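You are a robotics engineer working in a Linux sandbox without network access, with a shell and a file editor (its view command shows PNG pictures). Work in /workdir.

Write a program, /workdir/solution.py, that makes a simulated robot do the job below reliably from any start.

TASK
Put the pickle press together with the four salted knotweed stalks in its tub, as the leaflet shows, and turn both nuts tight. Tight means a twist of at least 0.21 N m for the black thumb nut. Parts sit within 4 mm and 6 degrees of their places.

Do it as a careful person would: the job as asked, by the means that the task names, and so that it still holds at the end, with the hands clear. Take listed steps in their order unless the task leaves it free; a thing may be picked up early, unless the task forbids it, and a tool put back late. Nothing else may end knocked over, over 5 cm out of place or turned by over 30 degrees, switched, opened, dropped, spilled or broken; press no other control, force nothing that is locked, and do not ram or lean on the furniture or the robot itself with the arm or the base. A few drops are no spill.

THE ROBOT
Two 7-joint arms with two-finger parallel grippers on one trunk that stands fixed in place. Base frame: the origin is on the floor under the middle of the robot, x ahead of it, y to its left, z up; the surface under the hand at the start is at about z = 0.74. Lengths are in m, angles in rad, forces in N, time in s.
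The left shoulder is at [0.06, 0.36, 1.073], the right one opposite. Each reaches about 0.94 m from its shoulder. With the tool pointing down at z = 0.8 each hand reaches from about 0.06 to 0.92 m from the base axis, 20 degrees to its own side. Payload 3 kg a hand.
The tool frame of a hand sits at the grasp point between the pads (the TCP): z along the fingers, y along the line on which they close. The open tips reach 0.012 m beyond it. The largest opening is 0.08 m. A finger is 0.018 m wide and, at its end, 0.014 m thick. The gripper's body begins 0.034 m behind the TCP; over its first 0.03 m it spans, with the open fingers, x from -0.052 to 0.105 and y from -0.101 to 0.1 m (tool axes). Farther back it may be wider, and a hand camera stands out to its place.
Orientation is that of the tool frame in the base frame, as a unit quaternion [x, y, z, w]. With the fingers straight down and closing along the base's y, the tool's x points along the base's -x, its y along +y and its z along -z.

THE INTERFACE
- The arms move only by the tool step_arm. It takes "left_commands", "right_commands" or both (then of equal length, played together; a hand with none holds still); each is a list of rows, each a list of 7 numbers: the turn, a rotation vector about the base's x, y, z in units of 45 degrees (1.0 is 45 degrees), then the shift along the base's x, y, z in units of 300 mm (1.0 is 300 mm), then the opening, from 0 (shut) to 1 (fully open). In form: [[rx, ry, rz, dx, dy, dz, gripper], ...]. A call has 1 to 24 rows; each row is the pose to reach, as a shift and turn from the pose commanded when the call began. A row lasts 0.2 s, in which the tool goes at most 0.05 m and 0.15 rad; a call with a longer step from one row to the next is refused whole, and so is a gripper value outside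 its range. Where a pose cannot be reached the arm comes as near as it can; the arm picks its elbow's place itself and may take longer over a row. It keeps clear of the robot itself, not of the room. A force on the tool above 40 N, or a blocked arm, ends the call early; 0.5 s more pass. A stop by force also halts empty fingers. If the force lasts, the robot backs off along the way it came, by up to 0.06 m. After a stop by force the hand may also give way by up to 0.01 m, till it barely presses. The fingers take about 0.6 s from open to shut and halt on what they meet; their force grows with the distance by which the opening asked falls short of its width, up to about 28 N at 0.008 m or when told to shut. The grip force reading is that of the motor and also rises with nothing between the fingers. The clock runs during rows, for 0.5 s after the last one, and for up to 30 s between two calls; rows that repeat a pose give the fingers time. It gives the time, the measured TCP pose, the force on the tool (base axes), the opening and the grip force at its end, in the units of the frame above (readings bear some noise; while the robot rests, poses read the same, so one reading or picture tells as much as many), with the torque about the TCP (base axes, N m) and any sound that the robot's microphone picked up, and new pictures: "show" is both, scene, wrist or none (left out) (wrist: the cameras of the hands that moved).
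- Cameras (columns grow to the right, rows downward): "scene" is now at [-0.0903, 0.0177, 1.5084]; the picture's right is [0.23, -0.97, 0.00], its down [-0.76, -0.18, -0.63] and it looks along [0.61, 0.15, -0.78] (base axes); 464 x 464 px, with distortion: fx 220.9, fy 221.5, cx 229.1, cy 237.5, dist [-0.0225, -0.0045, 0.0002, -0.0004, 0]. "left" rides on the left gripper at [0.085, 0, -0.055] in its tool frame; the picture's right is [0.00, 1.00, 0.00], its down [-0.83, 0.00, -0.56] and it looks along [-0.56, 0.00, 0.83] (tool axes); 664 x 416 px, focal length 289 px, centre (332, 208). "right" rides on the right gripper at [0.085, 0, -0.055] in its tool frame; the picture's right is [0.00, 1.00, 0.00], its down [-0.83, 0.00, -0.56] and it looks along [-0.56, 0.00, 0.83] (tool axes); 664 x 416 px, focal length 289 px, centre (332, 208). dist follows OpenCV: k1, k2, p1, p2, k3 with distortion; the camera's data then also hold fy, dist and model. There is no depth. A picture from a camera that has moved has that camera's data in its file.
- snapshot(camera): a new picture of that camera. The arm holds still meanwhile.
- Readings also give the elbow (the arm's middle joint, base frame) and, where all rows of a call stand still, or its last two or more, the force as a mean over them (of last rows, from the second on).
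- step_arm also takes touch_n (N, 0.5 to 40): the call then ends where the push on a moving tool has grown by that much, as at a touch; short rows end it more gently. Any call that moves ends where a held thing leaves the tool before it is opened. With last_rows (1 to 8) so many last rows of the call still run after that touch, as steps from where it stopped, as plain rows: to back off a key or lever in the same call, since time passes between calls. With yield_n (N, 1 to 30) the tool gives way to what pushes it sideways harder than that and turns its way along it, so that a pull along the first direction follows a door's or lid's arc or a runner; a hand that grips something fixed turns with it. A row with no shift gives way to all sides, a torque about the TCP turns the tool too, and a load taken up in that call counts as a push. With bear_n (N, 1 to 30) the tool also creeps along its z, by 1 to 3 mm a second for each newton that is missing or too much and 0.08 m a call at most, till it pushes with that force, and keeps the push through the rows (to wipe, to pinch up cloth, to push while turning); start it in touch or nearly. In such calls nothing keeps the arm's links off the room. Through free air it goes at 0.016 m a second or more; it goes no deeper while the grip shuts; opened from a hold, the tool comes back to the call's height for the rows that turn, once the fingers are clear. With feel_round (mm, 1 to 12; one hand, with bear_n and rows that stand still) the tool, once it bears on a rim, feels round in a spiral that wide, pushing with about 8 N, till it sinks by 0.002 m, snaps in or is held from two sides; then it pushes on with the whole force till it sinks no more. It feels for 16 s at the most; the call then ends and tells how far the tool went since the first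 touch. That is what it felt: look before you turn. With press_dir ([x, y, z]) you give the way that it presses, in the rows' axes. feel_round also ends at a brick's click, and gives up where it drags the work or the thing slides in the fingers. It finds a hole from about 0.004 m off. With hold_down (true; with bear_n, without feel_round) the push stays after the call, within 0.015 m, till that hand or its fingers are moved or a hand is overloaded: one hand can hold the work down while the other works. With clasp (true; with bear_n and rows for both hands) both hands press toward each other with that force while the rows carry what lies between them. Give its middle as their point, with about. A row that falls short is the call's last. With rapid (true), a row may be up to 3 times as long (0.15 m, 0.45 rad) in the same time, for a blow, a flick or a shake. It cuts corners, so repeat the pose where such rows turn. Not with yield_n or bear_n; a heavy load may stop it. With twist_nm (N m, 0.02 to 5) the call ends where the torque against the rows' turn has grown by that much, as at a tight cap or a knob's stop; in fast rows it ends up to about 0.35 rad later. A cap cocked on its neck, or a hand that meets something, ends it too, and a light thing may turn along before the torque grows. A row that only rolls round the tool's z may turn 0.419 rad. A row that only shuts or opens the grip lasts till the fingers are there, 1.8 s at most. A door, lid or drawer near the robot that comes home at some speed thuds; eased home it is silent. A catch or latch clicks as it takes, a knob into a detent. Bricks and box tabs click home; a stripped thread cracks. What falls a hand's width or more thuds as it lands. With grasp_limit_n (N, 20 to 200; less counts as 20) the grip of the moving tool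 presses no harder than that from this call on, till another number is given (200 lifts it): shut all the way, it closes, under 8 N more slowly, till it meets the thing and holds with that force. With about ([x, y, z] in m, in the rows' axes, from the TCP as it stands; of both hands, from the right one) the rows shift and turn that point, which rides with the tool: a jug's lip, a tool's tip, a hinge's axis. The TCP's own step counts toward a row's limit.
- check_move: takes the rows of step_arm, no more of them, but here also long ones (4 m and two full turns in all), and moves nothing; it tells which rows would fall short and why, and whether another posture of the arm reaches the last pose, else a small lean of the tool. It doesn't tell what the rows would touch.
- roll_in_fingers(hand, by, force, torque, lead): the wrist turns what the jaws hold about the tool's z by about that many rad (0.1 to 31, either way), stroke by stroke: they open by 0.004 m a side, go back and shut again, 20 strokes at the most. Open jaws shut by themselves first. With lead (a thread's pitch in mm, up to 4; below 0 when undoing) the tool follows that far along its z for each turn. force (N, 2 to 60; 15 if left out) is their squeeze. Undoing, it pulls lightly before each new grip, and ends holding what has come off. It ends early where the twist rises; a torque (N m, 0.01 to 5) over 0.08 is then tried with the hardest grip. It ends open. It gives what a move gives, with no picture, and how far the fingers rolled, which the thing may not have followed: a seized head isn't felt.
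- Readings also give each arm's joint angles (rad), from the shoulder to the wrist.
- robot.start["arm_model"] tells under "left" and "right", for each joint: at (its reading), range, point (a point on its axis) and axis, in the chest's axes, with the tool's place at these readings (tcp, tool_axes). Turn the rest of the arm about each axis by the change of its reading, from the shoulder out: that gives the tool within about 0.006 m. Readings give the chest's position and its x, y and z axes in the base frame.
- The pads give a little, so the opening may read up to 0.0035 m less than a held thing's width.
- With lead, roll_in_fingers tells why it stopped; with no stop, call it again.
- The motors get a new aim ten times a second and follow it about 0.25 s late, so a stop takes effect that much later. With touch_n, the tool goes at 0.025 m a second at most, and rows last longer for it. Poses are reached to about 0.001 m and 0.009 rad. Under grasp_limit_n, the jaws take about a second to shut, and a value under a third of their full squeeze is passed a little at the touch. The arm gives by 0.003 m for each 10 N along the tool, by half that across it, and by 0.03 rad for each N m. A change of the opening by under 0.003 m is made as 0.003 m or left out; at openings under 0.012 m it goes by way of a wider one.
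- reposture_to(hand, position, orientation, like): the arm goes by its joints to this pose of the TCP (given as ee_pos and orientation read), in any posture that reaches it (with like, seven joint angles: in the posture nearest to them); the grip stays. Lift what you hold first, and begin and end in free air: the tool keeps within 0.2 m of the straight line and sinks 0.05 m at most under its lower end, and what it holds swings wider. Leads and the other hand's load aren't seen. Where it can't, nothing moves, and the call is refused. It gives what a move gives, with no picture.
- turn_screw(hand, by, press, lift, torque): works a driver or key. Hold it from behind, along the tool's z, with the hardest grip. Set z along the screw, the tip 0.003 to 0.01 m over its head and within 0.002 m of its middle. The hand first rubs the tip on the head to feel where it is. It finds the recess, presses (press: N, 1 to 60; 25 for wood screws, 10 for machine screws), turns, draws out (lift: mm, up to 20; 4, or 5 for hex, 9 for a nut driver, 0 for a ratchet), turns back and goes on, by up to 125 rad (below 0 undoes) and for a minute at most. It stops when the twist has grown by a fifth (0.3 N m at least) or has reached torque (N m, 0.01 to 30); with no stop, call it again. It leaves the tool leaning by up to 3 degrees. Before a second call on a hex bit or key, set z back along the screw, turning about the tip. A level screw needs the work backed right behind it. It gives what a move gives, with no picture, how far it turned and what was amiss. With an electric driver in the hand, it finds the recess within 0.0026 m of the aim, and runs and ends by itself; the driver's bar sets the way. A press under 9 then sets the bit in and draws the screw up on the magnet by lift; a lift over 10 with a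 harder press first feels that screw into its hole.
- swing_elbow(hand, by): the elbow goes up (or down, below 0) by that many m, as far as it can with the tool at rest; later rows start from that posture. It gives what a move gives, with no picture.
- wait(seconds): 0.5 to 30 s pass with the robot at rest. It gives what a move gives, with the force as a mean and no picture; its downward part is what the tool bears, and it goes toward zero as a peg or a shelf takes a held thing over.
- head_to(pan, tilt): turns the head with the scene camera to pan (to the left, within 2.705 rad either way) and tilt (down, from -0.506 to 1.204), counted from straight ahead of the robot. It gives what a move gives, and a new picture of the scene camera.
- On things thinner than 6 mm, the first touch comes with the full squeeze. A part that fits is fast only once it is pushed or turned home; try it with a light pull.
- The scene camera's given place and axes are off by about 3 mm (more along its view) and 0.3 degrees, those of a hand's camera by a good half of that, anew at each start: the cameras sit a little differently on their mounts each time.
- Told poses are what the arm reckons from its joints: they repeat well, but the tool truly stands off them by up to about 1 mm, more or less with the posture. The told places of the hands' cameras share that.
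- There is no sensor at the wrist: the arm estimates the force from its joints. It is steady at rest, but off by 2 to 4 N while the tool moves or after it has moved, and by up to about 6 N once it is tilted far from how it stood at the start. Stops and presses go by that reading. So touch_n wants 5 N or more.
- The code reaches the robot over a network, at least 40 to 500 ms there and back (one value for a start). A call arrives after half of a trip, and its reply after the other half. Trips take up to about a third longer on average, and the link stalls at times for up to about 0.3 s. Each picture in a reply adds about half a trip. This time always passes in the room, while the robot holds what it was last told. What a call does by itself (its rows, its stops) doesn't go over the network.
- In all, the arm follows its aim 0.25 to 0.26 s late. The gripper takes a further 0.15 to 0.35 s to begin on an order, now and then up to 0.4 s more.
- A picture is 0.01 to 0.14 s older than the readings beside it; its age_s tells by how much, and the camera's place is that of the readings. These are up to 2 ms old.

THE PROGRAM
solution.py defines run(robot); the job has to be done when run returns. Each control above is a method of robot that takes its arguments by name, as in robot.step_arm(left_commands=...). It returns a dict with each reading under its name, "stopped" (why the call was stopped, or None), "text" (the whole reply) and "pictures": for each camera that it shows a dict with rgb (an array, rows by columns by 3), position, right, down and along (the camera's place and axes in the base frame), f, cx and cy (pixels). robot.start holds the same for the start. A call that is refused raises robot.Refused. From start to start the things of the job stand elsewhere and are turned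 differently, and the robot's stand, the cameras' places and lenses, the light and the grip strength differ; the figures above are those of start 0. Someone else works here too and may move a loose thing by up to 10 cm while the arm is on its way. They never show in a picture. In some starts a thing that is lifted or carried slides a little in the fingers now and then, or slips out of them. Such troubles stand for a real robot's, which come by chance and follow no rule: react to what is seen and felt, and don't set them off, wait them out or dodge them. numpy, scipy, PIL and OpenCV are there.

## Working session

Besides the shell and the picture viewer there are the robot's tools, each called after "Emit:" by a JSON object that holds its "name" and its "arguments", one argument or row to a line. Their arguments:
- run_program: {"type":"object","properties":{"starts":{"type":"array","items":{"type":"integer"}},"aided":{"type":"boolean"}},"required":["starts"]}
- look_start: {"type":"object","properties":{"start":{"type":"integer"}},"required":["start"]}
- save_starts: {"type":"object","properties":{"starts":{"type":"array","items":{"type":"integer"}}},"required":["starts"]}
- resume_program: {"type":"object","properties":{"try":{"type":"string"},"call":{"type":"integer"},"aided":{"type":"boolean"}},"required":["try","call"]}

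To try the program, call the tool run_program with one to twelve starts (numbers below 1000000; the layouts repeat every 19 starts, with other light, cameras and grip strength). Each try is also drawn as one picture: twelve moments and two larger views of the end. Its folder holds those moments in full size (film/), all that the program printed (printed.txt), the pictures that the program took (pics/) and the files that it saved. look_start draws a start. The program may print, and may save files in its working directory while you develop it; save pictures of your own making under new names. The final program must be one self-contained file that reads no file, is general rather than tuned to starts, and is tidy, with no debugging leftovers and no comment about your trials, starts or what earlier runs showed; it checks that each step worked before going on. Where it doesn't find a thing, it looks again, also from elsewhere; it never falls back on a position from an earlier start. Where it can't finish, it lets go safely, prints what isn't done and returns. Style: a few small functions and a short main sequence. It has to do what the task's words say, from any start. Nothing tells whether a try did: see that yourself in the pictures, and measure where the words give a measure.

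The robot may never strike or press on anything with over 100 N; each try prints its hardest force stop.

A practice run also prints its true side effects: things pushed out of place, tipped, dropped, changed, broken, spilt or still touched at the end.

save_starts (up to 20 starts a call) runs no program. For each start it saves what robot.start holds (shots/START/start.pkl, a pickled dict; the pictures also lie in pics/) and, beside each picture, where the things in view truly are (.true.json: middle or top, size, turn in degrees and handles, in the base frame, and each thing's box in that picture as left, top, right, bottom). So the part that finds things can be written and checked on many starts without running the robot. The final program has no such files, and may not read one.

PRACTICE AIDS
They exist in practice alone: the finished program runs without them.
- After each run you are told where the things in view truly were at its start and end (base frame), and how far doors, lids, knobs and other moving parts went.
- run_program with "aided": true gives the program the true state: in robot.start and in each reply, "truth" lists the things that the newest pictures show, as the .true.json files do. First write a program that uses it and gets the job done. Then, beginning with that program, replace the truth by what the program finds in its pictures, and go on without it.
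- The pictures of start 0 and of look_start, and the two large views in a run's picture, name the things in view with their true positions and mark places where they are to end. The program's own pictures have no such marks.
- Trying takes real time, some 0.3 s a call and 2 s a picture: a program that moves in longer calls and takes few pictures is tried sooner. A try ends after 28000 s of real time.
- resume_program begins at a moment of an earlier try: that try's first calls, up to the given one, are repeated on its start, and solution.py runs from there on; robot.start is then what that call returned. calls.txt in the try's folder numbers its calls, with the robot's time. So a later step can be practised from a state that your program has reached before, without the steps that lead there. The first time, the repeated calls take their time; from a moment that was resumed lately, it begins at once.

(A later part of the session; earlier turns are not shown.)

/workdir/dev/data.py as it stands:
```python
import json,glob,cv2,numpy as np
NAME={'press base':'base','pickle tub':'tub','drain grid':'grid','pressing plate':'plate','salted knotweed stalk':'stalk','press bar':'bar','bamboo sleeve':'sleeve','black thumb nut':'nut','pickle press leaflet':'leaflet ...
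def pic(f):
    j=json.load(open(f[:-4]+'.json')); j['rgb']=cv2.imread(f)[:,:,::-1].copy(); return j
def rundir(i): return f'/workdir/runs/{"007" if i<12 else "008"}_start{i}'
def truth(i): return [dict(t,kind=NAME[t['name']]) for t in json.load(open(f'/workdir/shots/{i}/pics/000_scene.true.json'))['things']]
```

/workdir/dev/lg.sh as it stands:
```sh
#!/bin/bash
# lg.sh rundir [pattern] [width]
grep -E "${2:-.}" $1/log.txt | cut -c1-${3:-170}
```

```bash
cd /workdir && grep -n "^ATTEMPTS" solution.py; cat dev/build.py
```

```text
1412:ATTEMPTS = 6
import glob,sys
def source(upto='z'): return ''.join(open(f).read() for f in sorted(glob.glob('/workdir/src/*.py')) if f.split('/')[-1][0]<=upto)
if __name__=='__main__':
    s=source(); print(len(s.split('\n')),'lines')
    if 'final' not in sys.argv: s+=open('/workdir/dev/hook.py').read()
    for f in sys.argv[1:]:
        if f.endswith('.py'): s+=open(f).read()
    compile(s,'s','exec'); open('/workdir/solution.py','w').write(s)
```

Emit:
{"name": "run_program", "arguments": {
  "starts": [10,2,7,11],
  "aided": true
}}

```text
start 10: the program ran to its end; ended at 687 s after 457 calls; force stops 0; side effects: none; picture: runs/011_start10/film.png
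truly, at the start (base frame, m): press base middle [0.363, -0.098, 0.798], turned -170.0 degrees; pickle tub middle [0.537, 0.242, 0.768], turned -172.0 degrees; drain grid middle [0.336, 0.379, 0.756], turned 165.0 degrees; pressing plate middle [0.29, 0.164, 0.767], turned 119.0 degrees; salted knotweed stalk middle [0.491, -0.208, 0.748], turned -1.0 degrees; salted knotweed stalk middle [0.414, 0.128, 0.757], turned -91.0 degrees; salted knotweed stalk middle [0.548, 0.031, 0.748], turned -75.0 degrees; salted knotweed stalk middle [0.373, 0.003, 0.748], turned 144.0 degrees; press bar middle [0.389, -0.341, 0.757], turned -4.0 degrees; bamboo sleeve middle [0.553, -0.359, 0.75], turned -92.0 degrees; bamboo sleeve middle [0.428, -0.278, 0.78], turned -94.0 degrees; black thumb nut middle [0.363, -0.274, 0.757], turned 86.0 degrees; black thumb nut middle [0.314, -0.286, 0.757], turned 106.0 degrees; fittings board middle [0.391, -0.306, 0.753], turned -94.0 degrees; pickling board middle [0.373, 0.203, 0.749], turned -91.0 degrees; pickle press leaflet middle [0.713, -0.101, 0.873], turned -94.0 degrees
truly, at the end (base frame, m): press base middle [0.361, -0.094, 0.798], turned -174.0 degrees; pickle tub middle [0.361, -0.095, 0.782], turned -174.0 degrees; drain grid middle [0.362, -0.097, 0.773], turned 6.0 degrees; pressing plate middle [0.361, -0.093, 0.803], turned 6.0 degrees; salted knotweed stalk middle [0.402, -0.089, 0.776], turned -84.0 degrees; salted knotweed stalk middle [0.323, -0.098, 0.776], turned 98.0 degrees; salted knotweed stalk middle [0.349, -0.096, 0.776], turned -84.0 degrees; salted knotweed stalk middle [0.374, -0.092, 0.776], turned 96.0 degrees; press bar middle [0.362, -0.094, 0.829], turned 6.0 degrees; bamboo sleeve middle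 [0.278, -0.104, 0.791], turned 29.0 degrees; bamboo sleeve middle [0.443, -0.085, 0.791], turned -86.0 degrees; black thumb nut middle [0.443, -0.085, 0.846], turned 71.0 degrees; black thumb nut middle [0.278, -0.103, 0.846], turned 77.0 degrees; fittings board middle [0.391, -0.306, 0.753], turned -94.0 degrees
The press is put together and both nuts are tight.

start 2: the program ran to its end; ended at 661 s after 490 calls; force stops 0; side effects: none; picture: runs/011_start2/film.png
truly, at the start (base frame, m): press base middle [0.401, 0.011, 0.798], turned -84.0 degrees; pickle tub middle [0.441, 0.382, 0.771], turned -91.0 degrees; drain grid middle [0.298, 0.423, 0.758], turned 51.0 degrees; pressing plate middle [0.306, 0.251, 0.767], turned 83.0 degrees; salted knotweed stalk middle [0.52, 0.023, 0.748], turned 108.0 degrees; salted knotweed stalk middle [0.53, 0.161, 0.748], turned 93.0 degrees; salted knotweed stalk middle [0.444, 0.232, 0.757], turned -91.0 degrees; salted knotweed stalk middle [0.555, 0.287, 0.748], turned -89.0 degrees; press bar middle [0.399, -0.251, 0.757], turned 6.0 degrees; bamboo sleeve middle [0.386, -0.342, 0.771], turned -164.0 degrees; bamboo sleeve middle [0.405, -0.196, 0.78], turned -141.0 degrees; black thumb nut middle [0.344, -0.183, 0.757], turned -61.0 degrees; black thumb nut middle [0.253, -0.169, 0.752], turned 155.0 degrees; pickle press leaflet middle [0.693, -0.003, 0.873], turned -81.0 degrees; fittings board middle [0.396, -0.216, 0.753], turned -84.0 degrees; pickling board middle [0.376, 0.308, 0.749], turned -91.0 degrees
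truly, at the end (base frame, m): press base middle [0.401, 0.012, 0.798], turned -85.0 degrees; pickle tub middle [0.4, 0.012, 0.782], turned -85.0 degrees; drain grid middle [0.4, 0.013, 0.773], turned -84.0 degrees; pressing plate middle [0.4, 0.01, 0.803], turned 95.0 degrees; press bar middle [0.4, 0.012, 0.829], turned 96.0 degrees; bamboo sleeve middle [0.409, -0.07, 0.791], turned -161.0 degrees; bamboo sleeve middle [0.393, 0.095, 0.791], turned -136.0 degrees; black thumb nut middle [0.393, 0.095, 0.846], turned -82.0 degrees; black thumb nut middle [0.408, -0.07, 0.846], turned 110.0 degrees; fittings board middle [0.396, -0.216, 0.753], turned -84.0 degrees; pickling board middle [0.376, 0.308, 0.749], turned -91.0 degrees
Taking stock again: the fingers met something on their way to the nut.
The press is put together and both nuts are tight.

start 7: the program ran to its end; ended at 615 s after 407 calls; force stops 0; side effects: none; picture: runs/011_start7/film.png
truly, at the start (base frame, m): press base middle [0.439, -0.002, 0.798], turned -177.0 degrees; pickle tub middle [0.49, 0.356, 0.771], turned -90.0 degrees; drain grid middle [0.37, 0.371, 0.758], turned 92.0 degrees; pressing plate middle [0.343, 0.218, 0.767], turned 159.0 degrees; salted knotweed stalk middle [0.582, 0.249, 0.748], turned 96.0 degrees; salted knotweed stalk middle [0.466, 0.206, 0.757], turned -90.0 degrees; salted knotweed stalk middle [0.494, 0.206, 0.757], turned -90.0 degrees; salted knotweed stalk middle [0.594, 0.102, 0.748], turned -137.0 degrees; press bar middle [0.435, -0.245, 0.757], turned 0.0 degrees; bamboo sleeve middle [0.587, -0.303, 0.771], turned 41.0 degrees; bamboo sleeve middle [0.47, -0.18, 0.78], turned -90.0 degrees; black thumb nut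 middle [0.405, -0.18, 0.757], turned 90.0 degrees; black thumb nut middle [0.356, -0.112, 0.748], turned 64.0 degrees; pickling board middle [0.425, 0.281, 0.749], turned -90.0 degrees; fittings board middle [0.435, -0.21, 0.753], turned -90.0 degrees; pickle press leaflet middle [0.734, -0.002, 0.873], turned -85.0 degrees
truly, at the end (base frame, m): press base middle [0.441, -0.003, 0.798], turned -178.0 degrees; pickle tub middle [0.44, -0.003, 0.782], turned 3.0 degrees; drain grid middle [0.442, -0.003, 0.773], turned 3.0 degrees; pressing plate middle [0.441, -0.003, 0.803], turned 3.0 degrees; salted knotweed stalk middle [0.453, -0.002, 0.776], turned 93.0 degrees; salted knotweed stalk middle [0.428, -0.004, 0.776], turned -87.0 degrees; salted knotweed stalk middle [0.48, 0.0, 0.776], turned -87.0 degrees; press bar middle [0.441, -0.002, 0.829], turned 2.0 degrees; bamboo sleeve middle [0.523, 0.0, 0.791], turned 44.0 degrees; bamboo sleeve middle [0.357, -0.005, 0.791], turned -87.0 degrees; black thumb nut middle [0.524, 0.0, 0.846], turned 68.0 degrees; black thumb nut middle [0.358, -0.006, 0.846], turned 14.0 degrees; fittings board middle [0.435, -0.21, 0.753], turned -90.0 degrees; pickling board middle [0.425, 0.281, 0.749], turned -90.0 degrees
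The press is put together and both nuts are tight.

start 11: the program ran to its end; ended at 590 s after 414 calls; force stops 0; side effects: none; picture: runs/011_start11/film.png
truly, at the start (base frame, m): press base middle [0.557, -0.01, 0.798], turned 177.0 degrees; pickle tub middle [0.649, 0.393, 0.771], turned -114.0 degrees; drain grid middle [0.466, 0.373, 0.758], turned 22.0 degrees; pressing plate middle [0.474, 0.168, 0.767], turned -115.0 degrees; salted knotweed stalk middle [0.576, 0.234, 0.757], turned -87.0 degrees; salted knotweed stalk middle [0.604, 0.235, 0.757], turned -87.0 degrees; salted knotweed stalk middle [0.681, 0.254, 0.757], turned -134.0 degrees; salted knotweed stalk middle [0.677, 0.136, 0.753], turned 71.0 degrees; press bar middle [0.533, -0.235, 0.757], turned 3.0 degrees; bamboo sleeve middle [0.646, -0.165, 0.78], turned 170.0 degrees; bamboo sleeve middle [0.565, -0.168, 0.78], turned -87.0 degrees; black thumb nut middle [0.515, -0.176, 0.757], turned -91.0 degrees; black thumb nut middle [0.464, -0.172, 0.757], turned 40.0 degrees; fittings board middle [0.531, -0.2, 0.753], turned -87.0 degrees; pickling board middle [0.56, 0.308, 0.749], turned -87.0 degrees; pickle press leaflet middle [0.842, 0.01, 0.873], turned -95.0 degrees
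truly, at the end (base frame, m): press base middle [0.557, -0.01, 0.798], turned 175.0 degrees; pickle tub middle [0.556, -0.01, 0.782], turned 176.0 degrees; drain grid middle [0.556, -0.009, 0.773], turned -4.0 degrees; pressing plate middle [0.557, -0.009, 0.803], turned -4.0 degrees; salted knotweed stalk middle [0.543, -0.008, 0.776], turned -95.0 degrees; salted knotweed stalk middle [0.517, -0.007, 0.776], turned -95.0 degrees; salted knotweed stalk middle [0.595, -0.012, 0.776], turned -94.0 degrees; salted knotweed stalk middle [0.569, -0.01, 0.776], turned 87.0 degrees; press bar middle [0.557, -0.01, 0.829], turned -5.0 degrees; bamboo sleeve middle [0.474, -0.003, 0.791], turned -176.0 degrees; bamboo sleeve middle [0.639, -0.018, 0.791], turned -89.0 degrees; black thumb nut middle [0.474, -0.003, 0.846], turned -120.0 degrees; black thumb nut middle [0.64, -0.017, 0.846], turned 4.0 degrees; fittings board middle [0.531, -0.2, 0.753], turned -87.0 degrees; pickling board middle [0.56, 0.308, 0.749], turned -87.0 degrees
Taking stock again: the tub is not where it was.
The press is put together and both nuts are tight.
```

```bash
cd /workdir; for s in 10 2; do echo == $s; dev/lg.sh runs/011_start$s 'PICK|insert|wayin|TROUBLE|check|identify|SET|height|TIGHT' 170; done
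```

```text
== 10
[12 12s] identify True lea0.72 pic0.83 fit0.93 pla0.86 bar0.80 gri0.92 tub0.63 sta0.87 sta0.84 sta0.74 sta0.76 nut0.85 nut0.82 sle0.91 sle0.76 seated 0 | 
[15 24s] PICK stalk right at [0.374 0.004 0.747] g[2] cost 3.7 lean 0,0
[22 34s] SET DOWN [ 0.393 -0.458  0.748]
[34 50s] PICK tub left at [0.535 0.244 0.746] g[0] cost 0.8 lean 5,0
[49 70s]  insert True d[-0.3 -0.7  1. ] r[-0.2  0.6  0.2]
[54 74s] PICK grid left at [0.336 0.378 0.746] g[0] cost 2.1 lean 6,0
[74 102s]  wayin True calls 2 from d[ 0.9 -1.1 38.2] r[ 0.  -0.9 -0.1] to d[ 0.8 -2.9 32. ] r[-0.   0.3  0.1]
[75 104s]  insert True d[ 1.1 -2.9  0.1] r[-0.1  0.2 -0.1]
[80 108s] PICK stalk left at [0.414 0.129 0.757] g[0] cost 2.6 lean 0,0
[97 134s]  insert True d[-0.6  0.1 32.6] r[-0.   0.1 -0.2]
[102 138s] PICK stalk left at [0.548 0.032 0.748] g[0] cost 2.3 lean 0,0
[120 161s]  insert True d[ 0.1 -0.  32.2] r[-0.1  0.1 -0. ]
[127 173s] PICK stalk right at [ 0.491 -0.209  0.748] g[0] cost 2.9 lean 0,0
[143 194s]  insert True d[-0.6  0.9 30.9] r[-0.   0.1 -0.1]
[148 198s] PICK stalk right at [ 0.393 -0.458  0.748] g[0] cost 2.4 lean 0,0
[164 223s]  insert True d[ 0.4  0.1 32. ] r[ 0.3 -0.3 -0.1]
[169 226s] PICK plate right at [0.29  0.165 0.749] g[0] cost 0.2 lean 1,0
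[185 249s]  insert True d[0.7 0.2 0.4] r[-0.1 -0.1  0.2]
[190 253s] PICK sleeve right at [ 0.427 -0.279  0.779] g[0] cost 0.9 lean 0,0
[206 275s]  insert True d[0.1 0.2 0.7] r[ 0.  -0.   0.2]
[211 279s] PICK sleeve right at [ 0.551 -0.359  0.75 ] g[7] cost 0.8 lean 0,0
[219 291s] SET DOWN [ 0.393 -0.458  0.75 ]
[229 302s] PICK sleeve right at [ 0.393 -0.458  0.75 ] g[5] cost 8.6 lean 42,48
[238 312s] SET DOWN [0.473 0.182 0.779]
[249 328s] PICK sleeve right at [0.473 0.182 0.779] g[1] cost 1.1 lean 12,12
[264 352s]  insert True d[ 0.4  0.6 -0.2] r[-0.1 -0.  -0.2]
[269 356s] PICK bar right at [ 0.388 -0.341  0.749] g[0] cost 0.6 lean 0,0
[285 380s]  insert True d[-0.4  0.3  0.4] r[ 0.1 -0.3  0. ]
[290 383s] PICK nut right at [ 0.363 -0.275  0.749] g[0] cost 0.1 lean 0,0
[305 405s]  insert True d[ 0.6 -0.1  0.4] r[ 0.1 -0.4  0. ]
[310 409s] PICK nut right at [ 0.314 -0.287  0.749] g[2] cost 0.8 lean 12,12
[325 430s]  insert True d[-0.1  0.3 -0. ] r[-0.2 -0.1  0. ]
[329 434s] TIGHTEN
[332 441s]  nut height 7.88 count 7.55
[387 552s]  nut height -0.44 count -0.06
[387 552s] TIGHTEN
[390 556s]  nut height 7.72 count 7.55
[444 668s]  nut height 0.81 count -0.03
[444 668s] TIGHTEN
[447 670s]  nut height -0.34 count -0.06
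[455 680s]  nut height -0.66 count -0.06
== 2
[12 10s] identify True lea0.62 pic0.97 fit0.94 pla0.94 bar0.81 gri0.96 tub0.82 sta0.90 sta0.87 sta0.78 sta0.70 nut0.89 nut0.76 sle0.87 sle0.85 seated 0 | 
[15 19s] PICK tub left at [0.439 0.381 0.749] g[0] cost 0.3 lean 1,0
[31 38s]  insert True d[ 0.7 -1.2  1.1] r[-0.5  0.3  0.2]
[36 42s] PICK grid left at [0.299 0.422 0.749] g[2] cost 2.9 lean 12,12
[53 65s]  insert True d[-0.1  0.1  0.5] r[-0.1 -0.2  0. ]
[58 68s] PICK stalk left at [0.521 0.022 0.748] g[0] cost 2.5 lean 0,0
[74 88s]  insert True d[ 0.4  0.3 31.4] r[-0.1 -0.3 -0.1]
[79 91s] PICK stalk left at [0.555 0.286 0.748] g[0] cost 2.4 lean 0,0
[96 112s]  insert True d[-0.1 -0.1 31.8] r[ 0.1 -0.3  0.2]
[101 116s] PICK stalk left at [0.444 0.232 0.757] g[0] cost 2.4 lean 0,0
[118 138s]  insert True d[-0.   0.4 32.3] r[-0.1 -0.1  0.1]
[123 142s] PICK stalk left at [0.53  0.16  0.748] g[0] cost 2.4 lean 0,0
[137 160s]  insert True d[-0.6 -0.3 31.8] r[ 0.4  0.3 -0.2]
[144 169s] PICK plate right at [0.306 0.251 0.749] g[0] cost 1.0 lean 0,0
[197 224s]  wayin True calls 36 from d[0.9 0.  9.4] r[ 0.  -0.1 -0.2] to d[-0.4 -5.1  6.4] r[-0.5 -0.   0.4]
[199 226s]  insert True d[ 0.2 -4.4  2.1] r[ 0.1 -0.2  0.1]
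[204 230s] PICK sleeve right at [ 0.405 -0.196  0.779] g[0] cost 0.8 lean 0,0
[220 251s]  insert True d[-0.1  0.1  0.8] r[-0.1 -0.1 -0.1]
[225 254s] PICK sleeve right at [ 0.386 -0.342  0.77 ] g[0] cost 0.8 lean 0,0
[242 278s]  insert True d[-0.4  0.   1.8] r[ 0.3 -0.1 -0.1]
[247 281s] PICK bar right at [ 0.399 -0.251  0.749] g[0] cost 0.5 lean 0,0
[263 302s]  insert True d[0.4 0.1 0.5] r[-0.3  0.   0. ]
[268 306s] PICK nut right at [ 0.345 -0.183  0.749] g[0] cost 0.1 lean 0,0
[284 324s]  insert True d[0.2 0.4 0.5] r[0.  0.2 0.1]
[291 333s]   check: left hand would fall short: row 4, 5, 6 (row 4: the arm would meet the other arm; short by 0.112 m and 0.0 rad; another posture of the arm reaches the
[292 333s]   check: left hand would fall short: row 4, 5, 6 (row 4: the arm would meet the other arm; short by 0.113 m and 0.0 rad; another posture of the arm reaches the
[293 333s]   check: left hand would fall short: row 3, 4, 5, 6, 7, 8, 9, 10 (row 3: the arm would meet the other arm; short by 0.062 m and 0.227 rad; another posture of t
[294 333s]   check: left hand would fall short: row 4, 5, 6 (row 4: the arm would meet the other arm; short by 0.112 m and 0.0 rad; another posture of the arm reaches the
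[295 333s]   check: left hand would fall short: row 4, 5, 6 (row 4: the arm would meet the other arm; short by 0.113 m and 0.0 rad; another posture of the arm reaches the
[296 333s] PICK nut left at [ 0.26  -0.167  0.747] g[9] cost 5.7 lean 12,38
[304 347s] SET DOWN [0.351 0.373 0.749]
[314 358s] PICK nut left at [0.351 0.373 0.749] g[0] cost 0.6 lean 0,0
[321 366s] TROUBLE the fingers met something on their way to the nut
[334 381s] identify True lea0.65 pic0.96 fit0.95 nut0.91 seated 11 | 
[337 387s]   check: left hand would fall short: row 3, 4 (row 3: joint 4 at its end (1 is at the shoulder); short by 0.041 m and 0.0 rad; another posture of the arm reach
[338 387s] PICK nut left at [0.351 0.372 0.749] g[2] cost 0.9 lean 12,12
[354 409s]  insert True d[-0.1  0.   0. ] r[-0.2  0.1  0.3]
[358 412s] TIGHTEN
[360 415s]  nut height 7.77 count 7.55
[415 519s]  nut height 0.51 count -0.01
[415 519s] TIGHTEN
[420 531s]  nut height 7.68 count 7.55
[474 632s]  nut height 0.60 count -0.01
[474 632s] TIGHTEN
[479 644s]  nut height 0.34 count -0.01
[488 656s]  nut height 0.33 count -0.05
```

View /workdir/runs/011_start10/film.png

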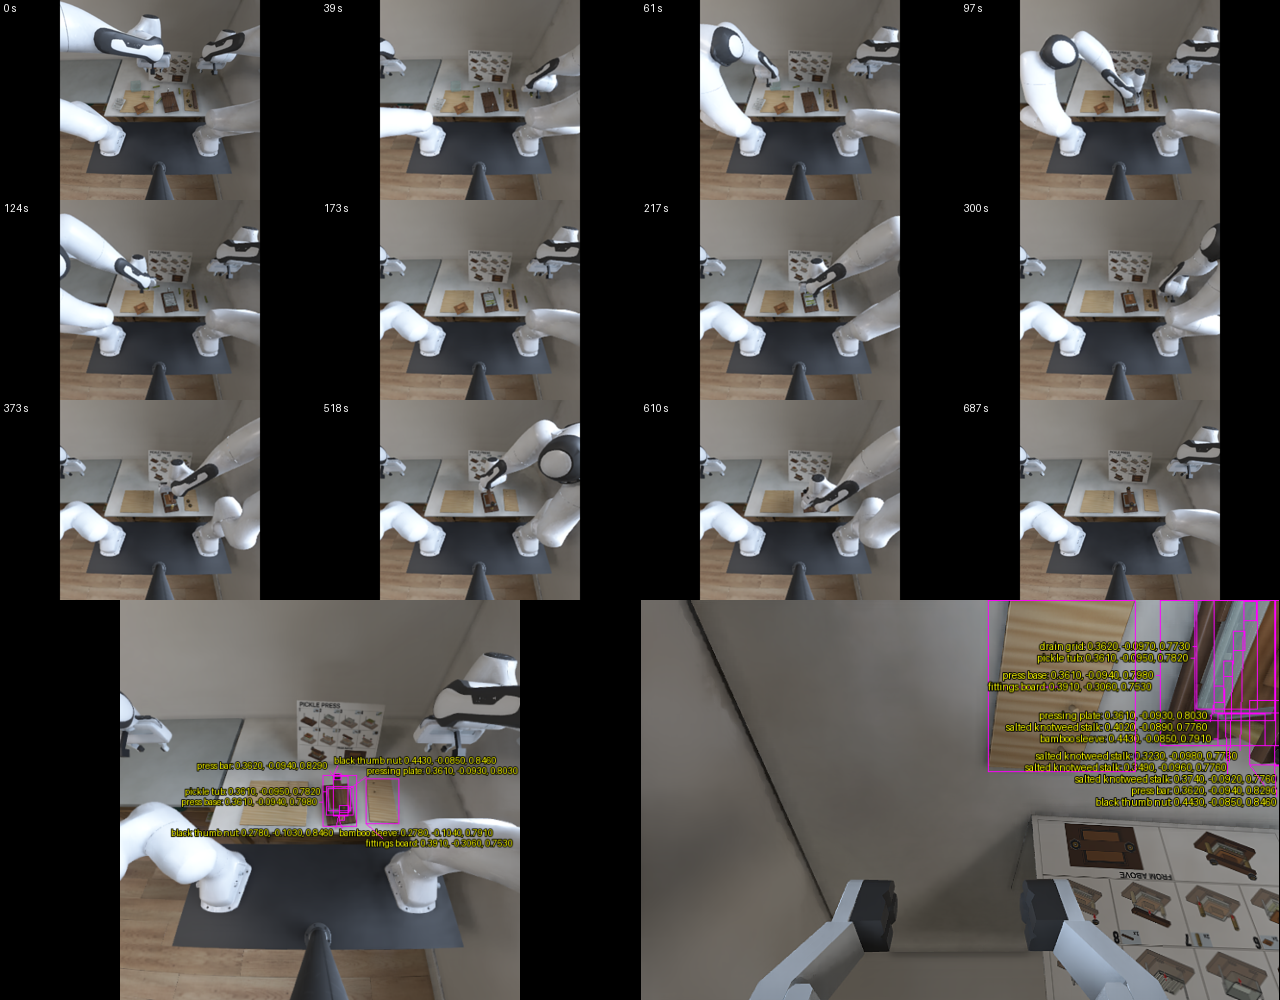

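```bash
cd /workdir && awk '/PICK stalk left at .0.521/,/PICK sleeve right at . 0.405/' runs/011_start2/log.txt | cut -c1-200 | grep -v "step {'touch_n': 8} touched" | head -90
```

```text
[58 68s] PICK stalk left at [0.521 0.022 0.748] g[0] cost 2.5 lean 0,0
[62 74s]  refit stalk m0.83 d[-0.5  0.1  0.1] r[ 0.  -0.   0.1] err[ 0.1 -0.8  0.3] yaw108
[66 79s]  picked True 0.0703
[69 83s]  refit stalk held m0.79/0.87 d[ 0.  -0.1  0.2] r[-0.  -0.   0.1] err[-0.4 -0.9  0. ] yaw-174
[69 83s]  refit press m0.86 d[-0.  -0.8  0. ] r[-0.1 -0.  -0. ] err[-0.7 -1.6  0. ] yaw-84
[69 83s]  refit base m0.82 d[ 0.1 -0.  -0. ] r[-0.1 -0.   0. ] err[-0.6 -1.6 -0. ] yaw-84
[71 84s]  refit stalk held m0.84 d[ 0.  -0.   0.1] r[-0.  -0.   0.1] err[-0.1 -0.5  0.2] yaw-174
[71 84s]  refit press m0.76/0.76 d[ 0.1 -0.2  0. ] r[-0.1 -0.  -0.1] err[-0.5 -1.9  0. ] yaw-84
[71 84s]  refit base m0.72 d[ 0.1  0.3 -0.1] r[-0.  -0.   0.1] err[-0.4 -1.7 -0.1] yaw-84
[74 88s]  insert True d[ 0.4  0.3 31.4] r[-0.1 -0.3 -0.1]
[78 91s]  refit press m0.80/0.80 d[-0.1  0.1  0.1] r[-0.1 -0.   0. ] err[-0.5 -1.5  0.1] yaw-84
[78 91s]  refit base m0.80 d[ 0.1  0.1 -0. ] r[-0.1 -0.1  0. ] err[-0.5 -1.5 -0. ] yaw-84
[78 91s]  refit stalk m0.77/0.81 d[0.9 0.2 0.3] r[-0.   0.2  0.3] err[-0.8 -1.5  0.2] yaw-174
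[79 91s] PICK stalk left at [0.555 0.286 0.748] g[0] cost 2.4 lean 0,0
[83 98s]  refit stalk m0.96 d[0.3 0.1 0. ] r[ 0.  -0.  -0.2] err[ 0.2 -0.4  0.1] yaw-89
[88 104s]  picked True 0.0703
[91 108s]  refit stalk held m0.54/0.83 d[0.  0.  1.1] r[ 0.  -0.1  0.4] err[-0.4 -0.7  0.2] yaw-174
[91 108s]  refit press m0.79/0.80 d[-0.2 -0.1  0.1] r[ 0.  -0.  -0.1] err[-0.7 -1.7  0.1] yaw-84
[91 108s]  refit base m0.76 d[ 0.2 -0.  -0. ] r[-0. -0.  0.] err[-0.5 -1.7 -0. ] yaw-84
[93 109s]  refit stalk held m0.80/0.84 d[0.1 0.1 0. ] r[ 0.  -0.1  0.1] err[ 0.  -0.3 -0.4] yaw-174
[93 109s]  refit press m0.76/0.76 d[0.2 0.1 0. ] r[-0.1 -0.  -0. ] err[-0.3 -1.6  0. ] yaw-84
[93 109s]  refit base m0.72 d[ 0.1  0.2 -0.1] r[-0.1 -0.   0.1] err[-0.2 -1.4 -0.1] yaw-84
[96 112s]  insert True d[-0.1 -0.1 31.8] r[ 0.1 -0.3  0.2]
[100 116s]  refit press m0.76/0.77 d[-0.2 -0.3  0. ] r[-0.  0. -0.] err[-0.4 -1.7  0. ] yaw-84
[100 116s]  refit base m0.78 d[-0.   0.6 -0.1] r[0. 0. 0.] err[-0.4 -1.2 -0.1] yaw-84
[100 116s]  refit stalk m0.96 d[0.2 0.3 0.3] r[ 0. -0.  0.] err[ 0.4 -1.   0.2] yaw-174
[101 116s] PICK stalk left at [0.444 0.232 0.757] g[0] cost 2.4 lean 0,0
[105 122s]  refit stalk m0.92 d[0.3 0.1 0.1] r[ 0.  -0.  -0.2] err[-0.  -0.4 -0. ] yaw-91
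[109 128s]  picked True 0.0703
[113 134s]  refit stalk held m0.71/0.85 d[0.  0.9 1.4] r[ 0.9 -0.4  0.5] err[-0.4  0.5  0.5] yaw-174
[113 134s]  refit press m0.80/0.80 d[-0.2 -0.1  0.1] r[ 0.  -0.   0.1] err[-0.7 -1.4  0.1] yaw-84
[113 134s]  refit base m0.89 d[ 0.   0.3 -0. ] r[-0.   0.  -0.1] err[-0.6 -1.  -0. ] yaw-84
[115 135s]  refit stalk held m0.81 d[-0. -0.  0.] r[-0.  0.  0.] err[-0.7  0.6  0.4] yaw-174
[115 135s]  refit press m0.72/0.72 d[ 0.2 -0.4  0.1] r[-0.1  0.   0.1] err[-0.5 -1.3  0.1] yaw-84
[115 135s]  refit base m0.70 d[ 0.   0.6 -0.1] r[-0. -0. -0.] err[-0.5 -0.7 -0.1] yaw-84
[118 138s]  insert True d[-0.   0.4 32.3] r[-0.1 -0.1  0.1]
[122 142s]  refit press m0.76/0.77 d[ 0.  -0.5  0.1] r[ 0.1  0.  -0.1] err[-0.4 -1.3  0.1] yaw-84
[122 142s]  refit base m0.82 d[0.  0.3 0. ] r[-0.1 -0.   0. ] err[-0.5 -0.8  0. ] yaw-84
[122 142s]  refit stalk m0.96 d[ 0.1 -0.5  0.4] r[-0.   0.1  0.3] err[ 0.1 -1.3  0.4] yaw-174
[123 142s] PICK stalk left at [0.53  0.16  0.748] g[0] cost 2.4 lean 0,0
[126 147s]  refit stalk m0.96 d[ 0.3 -0.3  0.1] r[-0.  -0.  -0.6] err[ 0.4 -1.   0.2] yaw93
[130 153s]  picked True 0.0703
[133 157s]  refit stalk held m0.65/0.79 d[-0.1  0.8  1.4] r[0.3 0.2 0. ] err[ 0.2 -0.5  0.3] yaw7
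[133 157s]  refit press m0.81 d[-0.1 -0.3  0.1] r[ 0.1 -0.   0.2] err[-0.5 -1.3  0.1] yaw-84
[133 157s]  refit base m0.93 d[-0.1  0.1 -0. ] r[0. 0. 0.] err[-0.6 -1.1 -0. ] yaw-84
[135 158s]  refit stalk held m0.73/0.83 d[0.1 0.  0. ] r[ 0.  -0.1 -0.1] err[ 0.1 -0.5  0.6] yaw6
[135 158s]  refit press m0.76/0.76 d[ 0.  -0.5  0.1] r[-0.   0.  -0.2] err[-0.5 -1.5  0.1] yaw-84
[135 158s]  refit base m0.78 d[ 0.   0.1 -0. ] r[-0. -0.  0.] err[-0.5 -1.4 -0. ] yaw-84
[137 160s]  insert True d[-0.6 -0.3 31.8] r[ 0.4  0.3 -0.2]
[141 163s]  refit press m0.73/0.73 d[0.  0.2 0.1] r[ 0.1  0.  -0.1] err[-0.4 -1.3  0.1] yaw-84
[141 163s]  refit base m0.88 d[ 0.1  0.3 -0. ] r[-0.  -0.1  0. ] err[-0.4 -0.9 -0. ] yaw-84
[141 163s]  refit stalk m0.85 d[0.3 0.1 0.4] r[ 0.  -0.   0.2] err[ 0.1 -0.6  0.4] yaw7
[144 169s] PICK plate right at [0.306 0.251 0.749] g[0] cost 1.0 lean 0,0
[147 174s]  refit plate m0.84 d[-0.1  0.7  0.2] r[0.1 0.  0. ] err[-0.4  0.6  0. ] yaw83
[152 181s]  picked True 0.0236
[155 184s]  refit plate held m0.51/0.73 d[ 0.2 -1.1  0.7] r[-0.1 -0.2  0.1] err[ 0.4 -2.4 -0.1] yaw96
[155 184s]  refit press m0.76/0.77 d[0.3 0.3 0. ] r[-0.1 -0.  -0. ] err[-0.2 -0.5  0. ] yaw-84
[155 184s]  refit base m0.84 d[ 0.   0.1 -0. ] r[-0.  -0.  -0.1] err[-0.1 -0.5 -0. ] yaw-84
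[157 185s]  refit plate held m0.76/0.76 d[ 0.  0. -0.] r[ 0. -0. -0.] err[-0.2 -2.   0.1] yaw96
[157 185s]  refit press m0.68/0.68 d[-0.2 -0.  -0.2] r[-0.  0.  0.] err[-0.3 -0.5 -0.2] yaw-84
[157 185s]  refit base m0.76 d[-0.1  0.1 -0.1] r[0. 0. 0.] err[-0.3 -0.5 -0.1] yaw-84
[160 189s]   step {'touch_n': 8} stopped in row 1 (right hand): the force on the tool changed by as much as was asked; the   T 0.05 F [-1.1, 0.3, 1.0] w 0.0236 q7 -0.627 z 0.8252
[161 190s]   step {'touch_n': 8} stopped in row 1 (right hand): the force on the tool changed by as much as was asked; the   T 0.01 F [-1.4, 0.4, 0.9] w 0.0236 q7 -0.625 z 0.8253
[163 192s]   step {'touch_n': 8} stopped in row 1 (right hand): the force on the tool changed by as much as was asked; the   T -0.03 F [-0.8, 1.6, -1.0] w 0.0236 q7 -0.635 z 0.825
[166 194s]   step {'touch_n': 8} stopped in row 1 (right hand): the force on the tool changed by as much as was asked; the   T 0.01 F [-1.2, 1.1, 0.4] w 0.0236 q7 -0.625 z 0.8253
[168 196s]   step {'touch_n': 8} stopped in row 1 (right hand): the force on the tool changed by as much as was asked; the   T 0.06 F [-0.8, 1.8, -0.2] w 0.0236 q7 -0.625 z 0.8254
[169 197s]   step {'touch_n': 8} stopped in row 1 (right hand): the force on the tool changed by as much as was asked; the   T 0.07 F [-1.1, 1.7, 0.5] w 0.0236 q7 -0.618 z 0.825
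[171 199s]   step {'touch_n': 8} stopped in row 1 (right hand): the force on the tool changed by as much as was asked; the   T 0.05 F [-0.8, 1.2, 1.0] w 0.0236 q7 -0.637 z 0.8248
[172 200s]   step {'touch_n': 8} stopped in row 1 (right hand): the force on the tool changed by as much as was asked; the   T 0.06 F [-1.1, 0.9, 1.5] w 0.0236 q7 -0.639 z 0.8247
[174 202s]   step {'touch_n': 8} stopped in row 1 (right hand): the force on the tool changed by as much as was asked; the   T 0.02 F [0.7, 1.5, 0.5] w 0.0236 q7 -0.616 z 0.826
[175 203s]   step {'touch_n': 8} stopped in row 1 (right hand): the force on the tool changed by as much as was asked; the   T 0.04 F [0.8, 2.1, 0.2] w 0.0236 q7 -0.618 z 0.826
[177 205s]   step {'touch_n': 8} stopped in row 1 (right hand): the force on the tool changed by as much as was asked; the   T 0.05 F [0.8, 1.9, 0.6] w 0.0236 q7 -0.623 z 0.8245
[178 206s]   step {'touch_n': 8} stopped in row 1 (right hand): the force on the tool changed by as much as was asked; the   T 0.05 F [1.1, 1.7, 1.1] w 0.0236 q7 -0.628 z 0.8244
[179 208s]   step {'touch_n': 8} stopped in row 1 (right hand): the force on the tool changed by as much as was asked; the   T 0.03 F [1.8, 1.6, 1.5] w 0.0236 q7 -0.627 z 0.8243
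[181 209s]   step {'touch_n': 8} stopped in row 1 (right hand): the force on the tool changed by as much as was asked; the   T 0.07 F [-2.7, 1.1, 1.8] w 0.0236 q7 -0.63 z 0.8254
[183 211s]   step {'touch_n': 8} stopped in row 1 (right hand): the force on the tool changed by as much as was asked; the   T 0.05 F [2.0, 2.4, 2.1] w 0.0236 q7 -0.625 z 0.8255
[184 212s]   step {'touch_n': 8} stopped in row 1 (right hand): the force on the tool changed by as much as was asked; the   T -0.01 F [1.3, 2.2, 3.1] w 0.0236 q7 -0.614 z 0.8253
[188 216s]   step {'touch_n': 8} stopped in row 1 (right hand): the force on the tool changed by as much as was asked; the   T -0.04 F [0.9, 3.1, 2.1] w 0.0236 q7 -0.625 z 0.8251
[192 219s]   step {'touch_n': 8} stopped in row 1 (right hand): the force on the tool changed by as much as was asked; the   T 0.11 F [0.4, 2.4, -0.5] w 0.0236 q7 -0.641 z 0.8242
[194 221s]   step {'touch_n': 8} stopped in row 1 (right hand): the force on the tool changed by as much as was asked; the   T 0.06 F [1.1, 1.7, 0.5] w 0.0236 q7 -0.613 z 0.8254
[195 222s]   step {'touch_n': 8} stopped in row 1 (right hand): the force on the tool changed by as much as was asked; the   T 0.04 F [0.3, 1.5, 1.2] w 0.0236 q7 -0.613 z 0.825
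[197 224s]  wayin True calls 36 from d[0.9 0.  9.4] r[ 0.  -0.1 -0.2] to d[-0.4 -5.1  6.4] r[-0.5 -0.   0.4]
[198 225s]   step {'touch_n': 8} stopped in row 1 (right hand): the force on the tool changed by as much as was asked; the   T 0.06 F [0.6, 4.4, 0.3] w 0.0236 q7 -0.613 z 0.8183
[199 226s]  insert True d[ 0.2 -4.4  2.1] r[ 0.1 -0.2  0.1]
[203 230s]  refit press m0.63/0.65 d[ 0.1  1.5 -0. ] r[ 0.   0.  -0.1] err[-0.2 -1.  -0. ] yaw-84
[203 230s]  refit base m0.86 d[0.2 0.5 0. ] r[ 0.1 -0.  -0.1] err[-0.1 -0.6  0. ] yaw-84
[203 230s]  refit plate m0.78/0.80 d[-0.6 -0.2 -0.1] r[-1.7 -0.4 -0.3] err[ 0.2  2.7 -0.5] yaw96
[204 230s] PICK sleeve right at [ 0.405 -0.196  0.779] g[0] cost 0.8 lean 0,0
```

```bash
cd /workdir && for s in 7 11; do echo == $s; dev/lg.sh runs/011_start$s 'PICK|insert|wayin|TROUBLE|check|identify|SET|height' 150; done; ls runs/011_start2/pics | grep png | head -60 | tr '\n' ' '
```

```text
== 7
[12 12s] identify True lea0.77 pic0.82 fit0.96 pla0.90 bar0.88 gri0.87 tub0.79 sta0.96 sta0.83 sta0.85 sta0.79 nut0.88 nut0.89 sle0.92 sle0.85 seated 
[15 22s] PICK tub left at [0.488 0.355 0.75 ] g[0] cost 0.2 lean 0,0
[31 44s]  insert True d[-0.8 -0.7  0.7] r[-0.5  0.5 -0. ]
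[36 48s] PICK grid left at [0.368 0.371 0.749] g[0] cost 1.5 lean 0,0
[51 73s]  insert True d[ 0.2  0.1 -0.2] r[-0.  -0.3  0.1]
[56 77s] PICK stalk left at [0.493 0.206 0.757] g[0] cost 2.6 lean 0,0
[73 104s]  insert True d[ 0.  -0.4 33.6] r[-0.1 -0.1 -0.4]
[78 107s] PICK stalk left at [0.465 0.206 0.757] g[0] cost 2.5 lean 0,0
[92 126s]  insert True d[-0.   0.3 31.8] r[-0.4 -0.2 -0. ]
[97 130s] PICK stalk left at [0.581 0.25  0.748] g[0] cost 2.5 lean 0,0
[113 151s]  insert True d[-0.1  0.  31.2] r[-0.  -0.1 -0.1]
[118 155s] PICK stalk left at [0.594 0.102 0.748] g[16] cost 5.9 lean 12,12
[135 177s]  insert True d[-0.2  0.3 37.3] r[0.2 0.1 0.3]
[140 181s] PICK plate left at [0.341 0.218 0.749] g[0] cost 0.3 lean 0,0
[155 204s]  insert True d[-0.1  0.1  0.7] r[0.2 0.1 0.2]
[160 208s] PICK sleeve left at [ 0.471 -0.18   0.779] g[2] cost 1.2 lean 12,12
[179 233s]  wayin True calls 2 from d[-0.3  0.2 72.8] r[0.2 0.1 0.2] to d[-0.1  0.1 69. ] r[-0.2  0.1 -0.2]
[180 237s]  insert True d[-0.2 -0.1 -0.9] r[ 0.  -0.3  0.2]
[187 248s] PICK sleeve right at [ 0.588 -0.304  0.77 ] g[0] cost 1.4 lean 0,0
[201 271s]  insert True d[-0.  -0.2  2.2] r[ 0.1 -0.2  0.3]
[206 274s] PICK bar right at [ 0.436 -0.245  0.749] g[0] cost 0.4 lean 0,0
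[222 295s]  insert True d[-0.   0.2  0.7] r[ 0.  -0.  -0.1]
[227 299s] PICK nut right at [ 0.406 -0.18   0.749] g[0] cost 0.1 lean 0,0
[242 318s]  insert True d[ 0.1 -0.9  0.6] r[ 0.   0.  -0.3]
[247 321s] PICK nut right at [ 0.357 -0.112  0.74 ] g[0] cost 0.1 lean 0,0
[263 341s]  insert True d[-0.6  0.4  0.4] r[ 0.   0.2 -0. ]
[269 351s]  nut height 8.05 count 7.55
[336 482s]  nut height -0.66 count -0.02
[339 485s]  nut height 7.71 count 7.55
[393 594s]  nut height 0.34 count -0.01
[396 597s]  nut height 0.52 count -0.02
[405 608s]  nut height -0.32 count -0.03
== 11
[12 10s] identify True lea0.74 pic0.69 fit0.91 pla0.85 bar0.88 gri0.94 tub0.47 sta0.89 sta0.87 sta0.83 sta0.72 nut0.88 nut0.86 sle0.90 sle0.87 seated 
[15 20s] PICK tub left at [0.662 0.422 0.749] g[0] cost 0.3 lean 1,0
[18 24s] TROUBLE the tub is not where it was
[31 40s] identify True lea0.74 pic0.68 fit0.91 pla0.82 bar0.87 gri0.96 tub0.79 sta0.85 sta0.87 sta0.90 sta0.70 nut0.88 nut0.84 sle0.89 sle0.86 seated 
[34 49s] PICK tub left at [0.648 0.392 0.749] g[0] cost 0.3 lean 2,0
[49 67s]  insert True d[-0.2 -0.3 -0.1] r[0.1 0.3 0.1]
[54 71s] PICK grid left at [0.466 0.372 0.749] g[0] cost 1.6 lean 1,0
[70 91s]  insert True d[-0.3 -0.3 -0.2] r[0.3 0.2 0. ]
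[75 94s] PICK stalk left at [0.577 0.234 0.757] g[0] cost 2.6 lean 0,0
[91 116s]  insert True d[-0.2  0.  31. ] r[-0.   0.  -0.1]
[96 119s] PICK stalk left at [0.605 0.235 0.757] g[0] cost 2.3 lean 0,0
[111 138s]  insert True d[-0.4 -0.8 30.5] r[ 0.1 -0.3 -0.4]
[116 141s] PICK stalk left at [0.677 0.136 0.752] g[0] cost 2.6 lean 7,0
[132 160s]  insert True d[-0.6  0.2 32.1] r[ 0.2  0.4 -0.2]
[137 164s] PICK stalk left at [0.681 0.253 0.757] g[1] cost 2.8 lean 2,0
[153 183s]  insert True d[ 0.   0.2 29.4] r[-0.  -0.   0.2]
[158 186s] PICK plate left at [0.474 0.168 0.749] g[0] cost 0.2 lean 0,0
[173 207s]  insert True d[ 0.1 -0.  -0. ] r[ 0.2 -0.2 -0.1]
[180 218s] PICK sleeve right at [ 0.645 -0.165  0.779] g[0] cost 1.4 lean 1,0
[195 240s]  insert True d[0.  0.1 1.6] r[-0.1  0.3 -0.1]
[200 243s] PICK sleeve right at [ 0.563 -0.168  0.779] g[1] cost 1.1 lean 12,12
[217 264s]  insert True d[ 0.  -0.1 -0.1] r[ 0.   0.  -0.1]
[222 268s] PICK bar right at [ 0.531 -0.235  0.749] g[0] cost 0.4 lean 0,0
[237 286s]  insert True d[ 0.2  0.5 -0.1] r[-0.1 -0.1 -0.2]
[242 290s] PICK nut right at [ 0.513 -0.176  0.749] g[0] cost 0.1 lean 0,0
[257 309s]  insert True d[-0.2 -0.4  0.4] r[-0.3  0.3 -0.1]
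[262 312s] PICK nut right at [ 0.462 -0.172  0.749] g[0] cost 0.3 lean 0,0
[280 332s]  wayin True calls 2 from d[-0.   0.6 10.5] r[-0.2 -0.  -0.1] to d[ 1.  -0.2  6.6] r[-0.2 -0.  -0.1]
[281 333s]  insert True d[ 1.3 -0.6 -0.7] r[-0.1  0.  -0.1]
[287 342s]  nut height 7.38 count 7.55
[343 454s]  nut height 0.03 count 0.03
[346 458s]  nut height 7.86 count 7.55
[400 565s]  nut height -0.84 count -0.03
[403 568s]  nut height 0.15 count 0.03
[412 583s]  nut height 0.08 count -0.04
000_left.png 000_right.png 000_scene.png 003_left.png 006_right.png 010_left.png 013_right.png 021_left.png 030_left.png 033_left.png 041_left.png 047_left.png 057_left.png 059_left.png 067_left.png 073_left.png 082_left.png 084_left.png 092_left.png 098_left.png 108_left.png 110_left.png 118_left.png 124_left.png 133_left.png 136_left.png 143_left.png 148_left.png 156_left.png 158_left.png 165_left.png 172_right.png 181_right.png 183_right.png 233_right.png 239_right.png 246_right.png 248_right.png 256_right.png 261_right.png 270_right.png 272_right.png 280_right.png 284_right.png 292_right.png 294_right.png 302_right.png 306_right.png 315_right.png 317_right.png 324_right.png 336_left.png 346_left.png 356_left.png 364_left.png 367_right.png 370_left.png 373_right.png 380_left.png 390_left.png 
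```

```bash
cd /workdir && cat dev/replay.py; python3 - <<'E'
import cv2,numpy as np
ims=[cv2.imread(f'runs/011_start2/pics/{n}.png') for n in ('165_left','181_right','183_right','233_right')]
cv2.imwrite('v/a.png',np.vstack([np.hstack(ims[:2]),np.hstack(ims[2:])]))
E
```

```text
import sys,pickle,glob; sys.path[:0]=['dev','.']
from data import *; from build import source; import draw
exec(source('f'))
MOD={m.name:m for m in COUNTS}
CZ=dict(base=58,plate=17.6,bar=7.9,grid=9.5,tub=22.5,stalk=0,sleeve=0,nut=8.5)
def recs(run):
    out=pickle.load(open(f'runs/{run}/recs.pkl','rb'))
    L=[l.split() for l in open(f'runs/{run}/calls.txt')]; sn=[int(l[0]) for l in L if l[-1]=='snapshot']
    fs=[f.split('/')[-1][:-4] for f in sorted(glob.glob(f'runs/{run}/pics/*.png'),key=lambda f:int(f.split('/')[-1].split('_')[0])) if '/000_' not in f]
    for r in out: r['run']=run; r['pic']=fs[r['k']] if 'k' in r else fs[sn.index(r['n'])]
    return out
@lru_cache(30)
def _pic(run,name): return pic(f"runs/{run}/pics/{name}.png")
def view_of(r): return View(_pic(r['run'],r['pic']),r['width'],r['mount'])
def others(r): return [Solids(*o) for o in r['others']]
def terr(r,pose):
    T=[t for t in r['truth'] or [] if NAME.get(t['name'])==r['model']]
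    if not T: return np.full(3,np.nan)
    c=apply(pose,CZ[r['model']]*MM*Z); t=min(T,key=lambda t:np.linalg.norm(c-t['centre'])); return (c-t['centre'])*1e3
def show(rs,cols=4,size=380,f='/workdir/v/s0.png',key='out',**k):
    ims=[]
    for r in rs:
        im=draw.overlay(globals(),view_of(r),Thing(MOD[r['model']],r[key],None,r['match']),others(r),size=size,**k); cv2.putText(im,f"{r['run'][-7:]} {r['n']}",(3,30),0,.45,(255,255,0),1); ims.append(im)
    draw.sheet(ims,cols,f)
```

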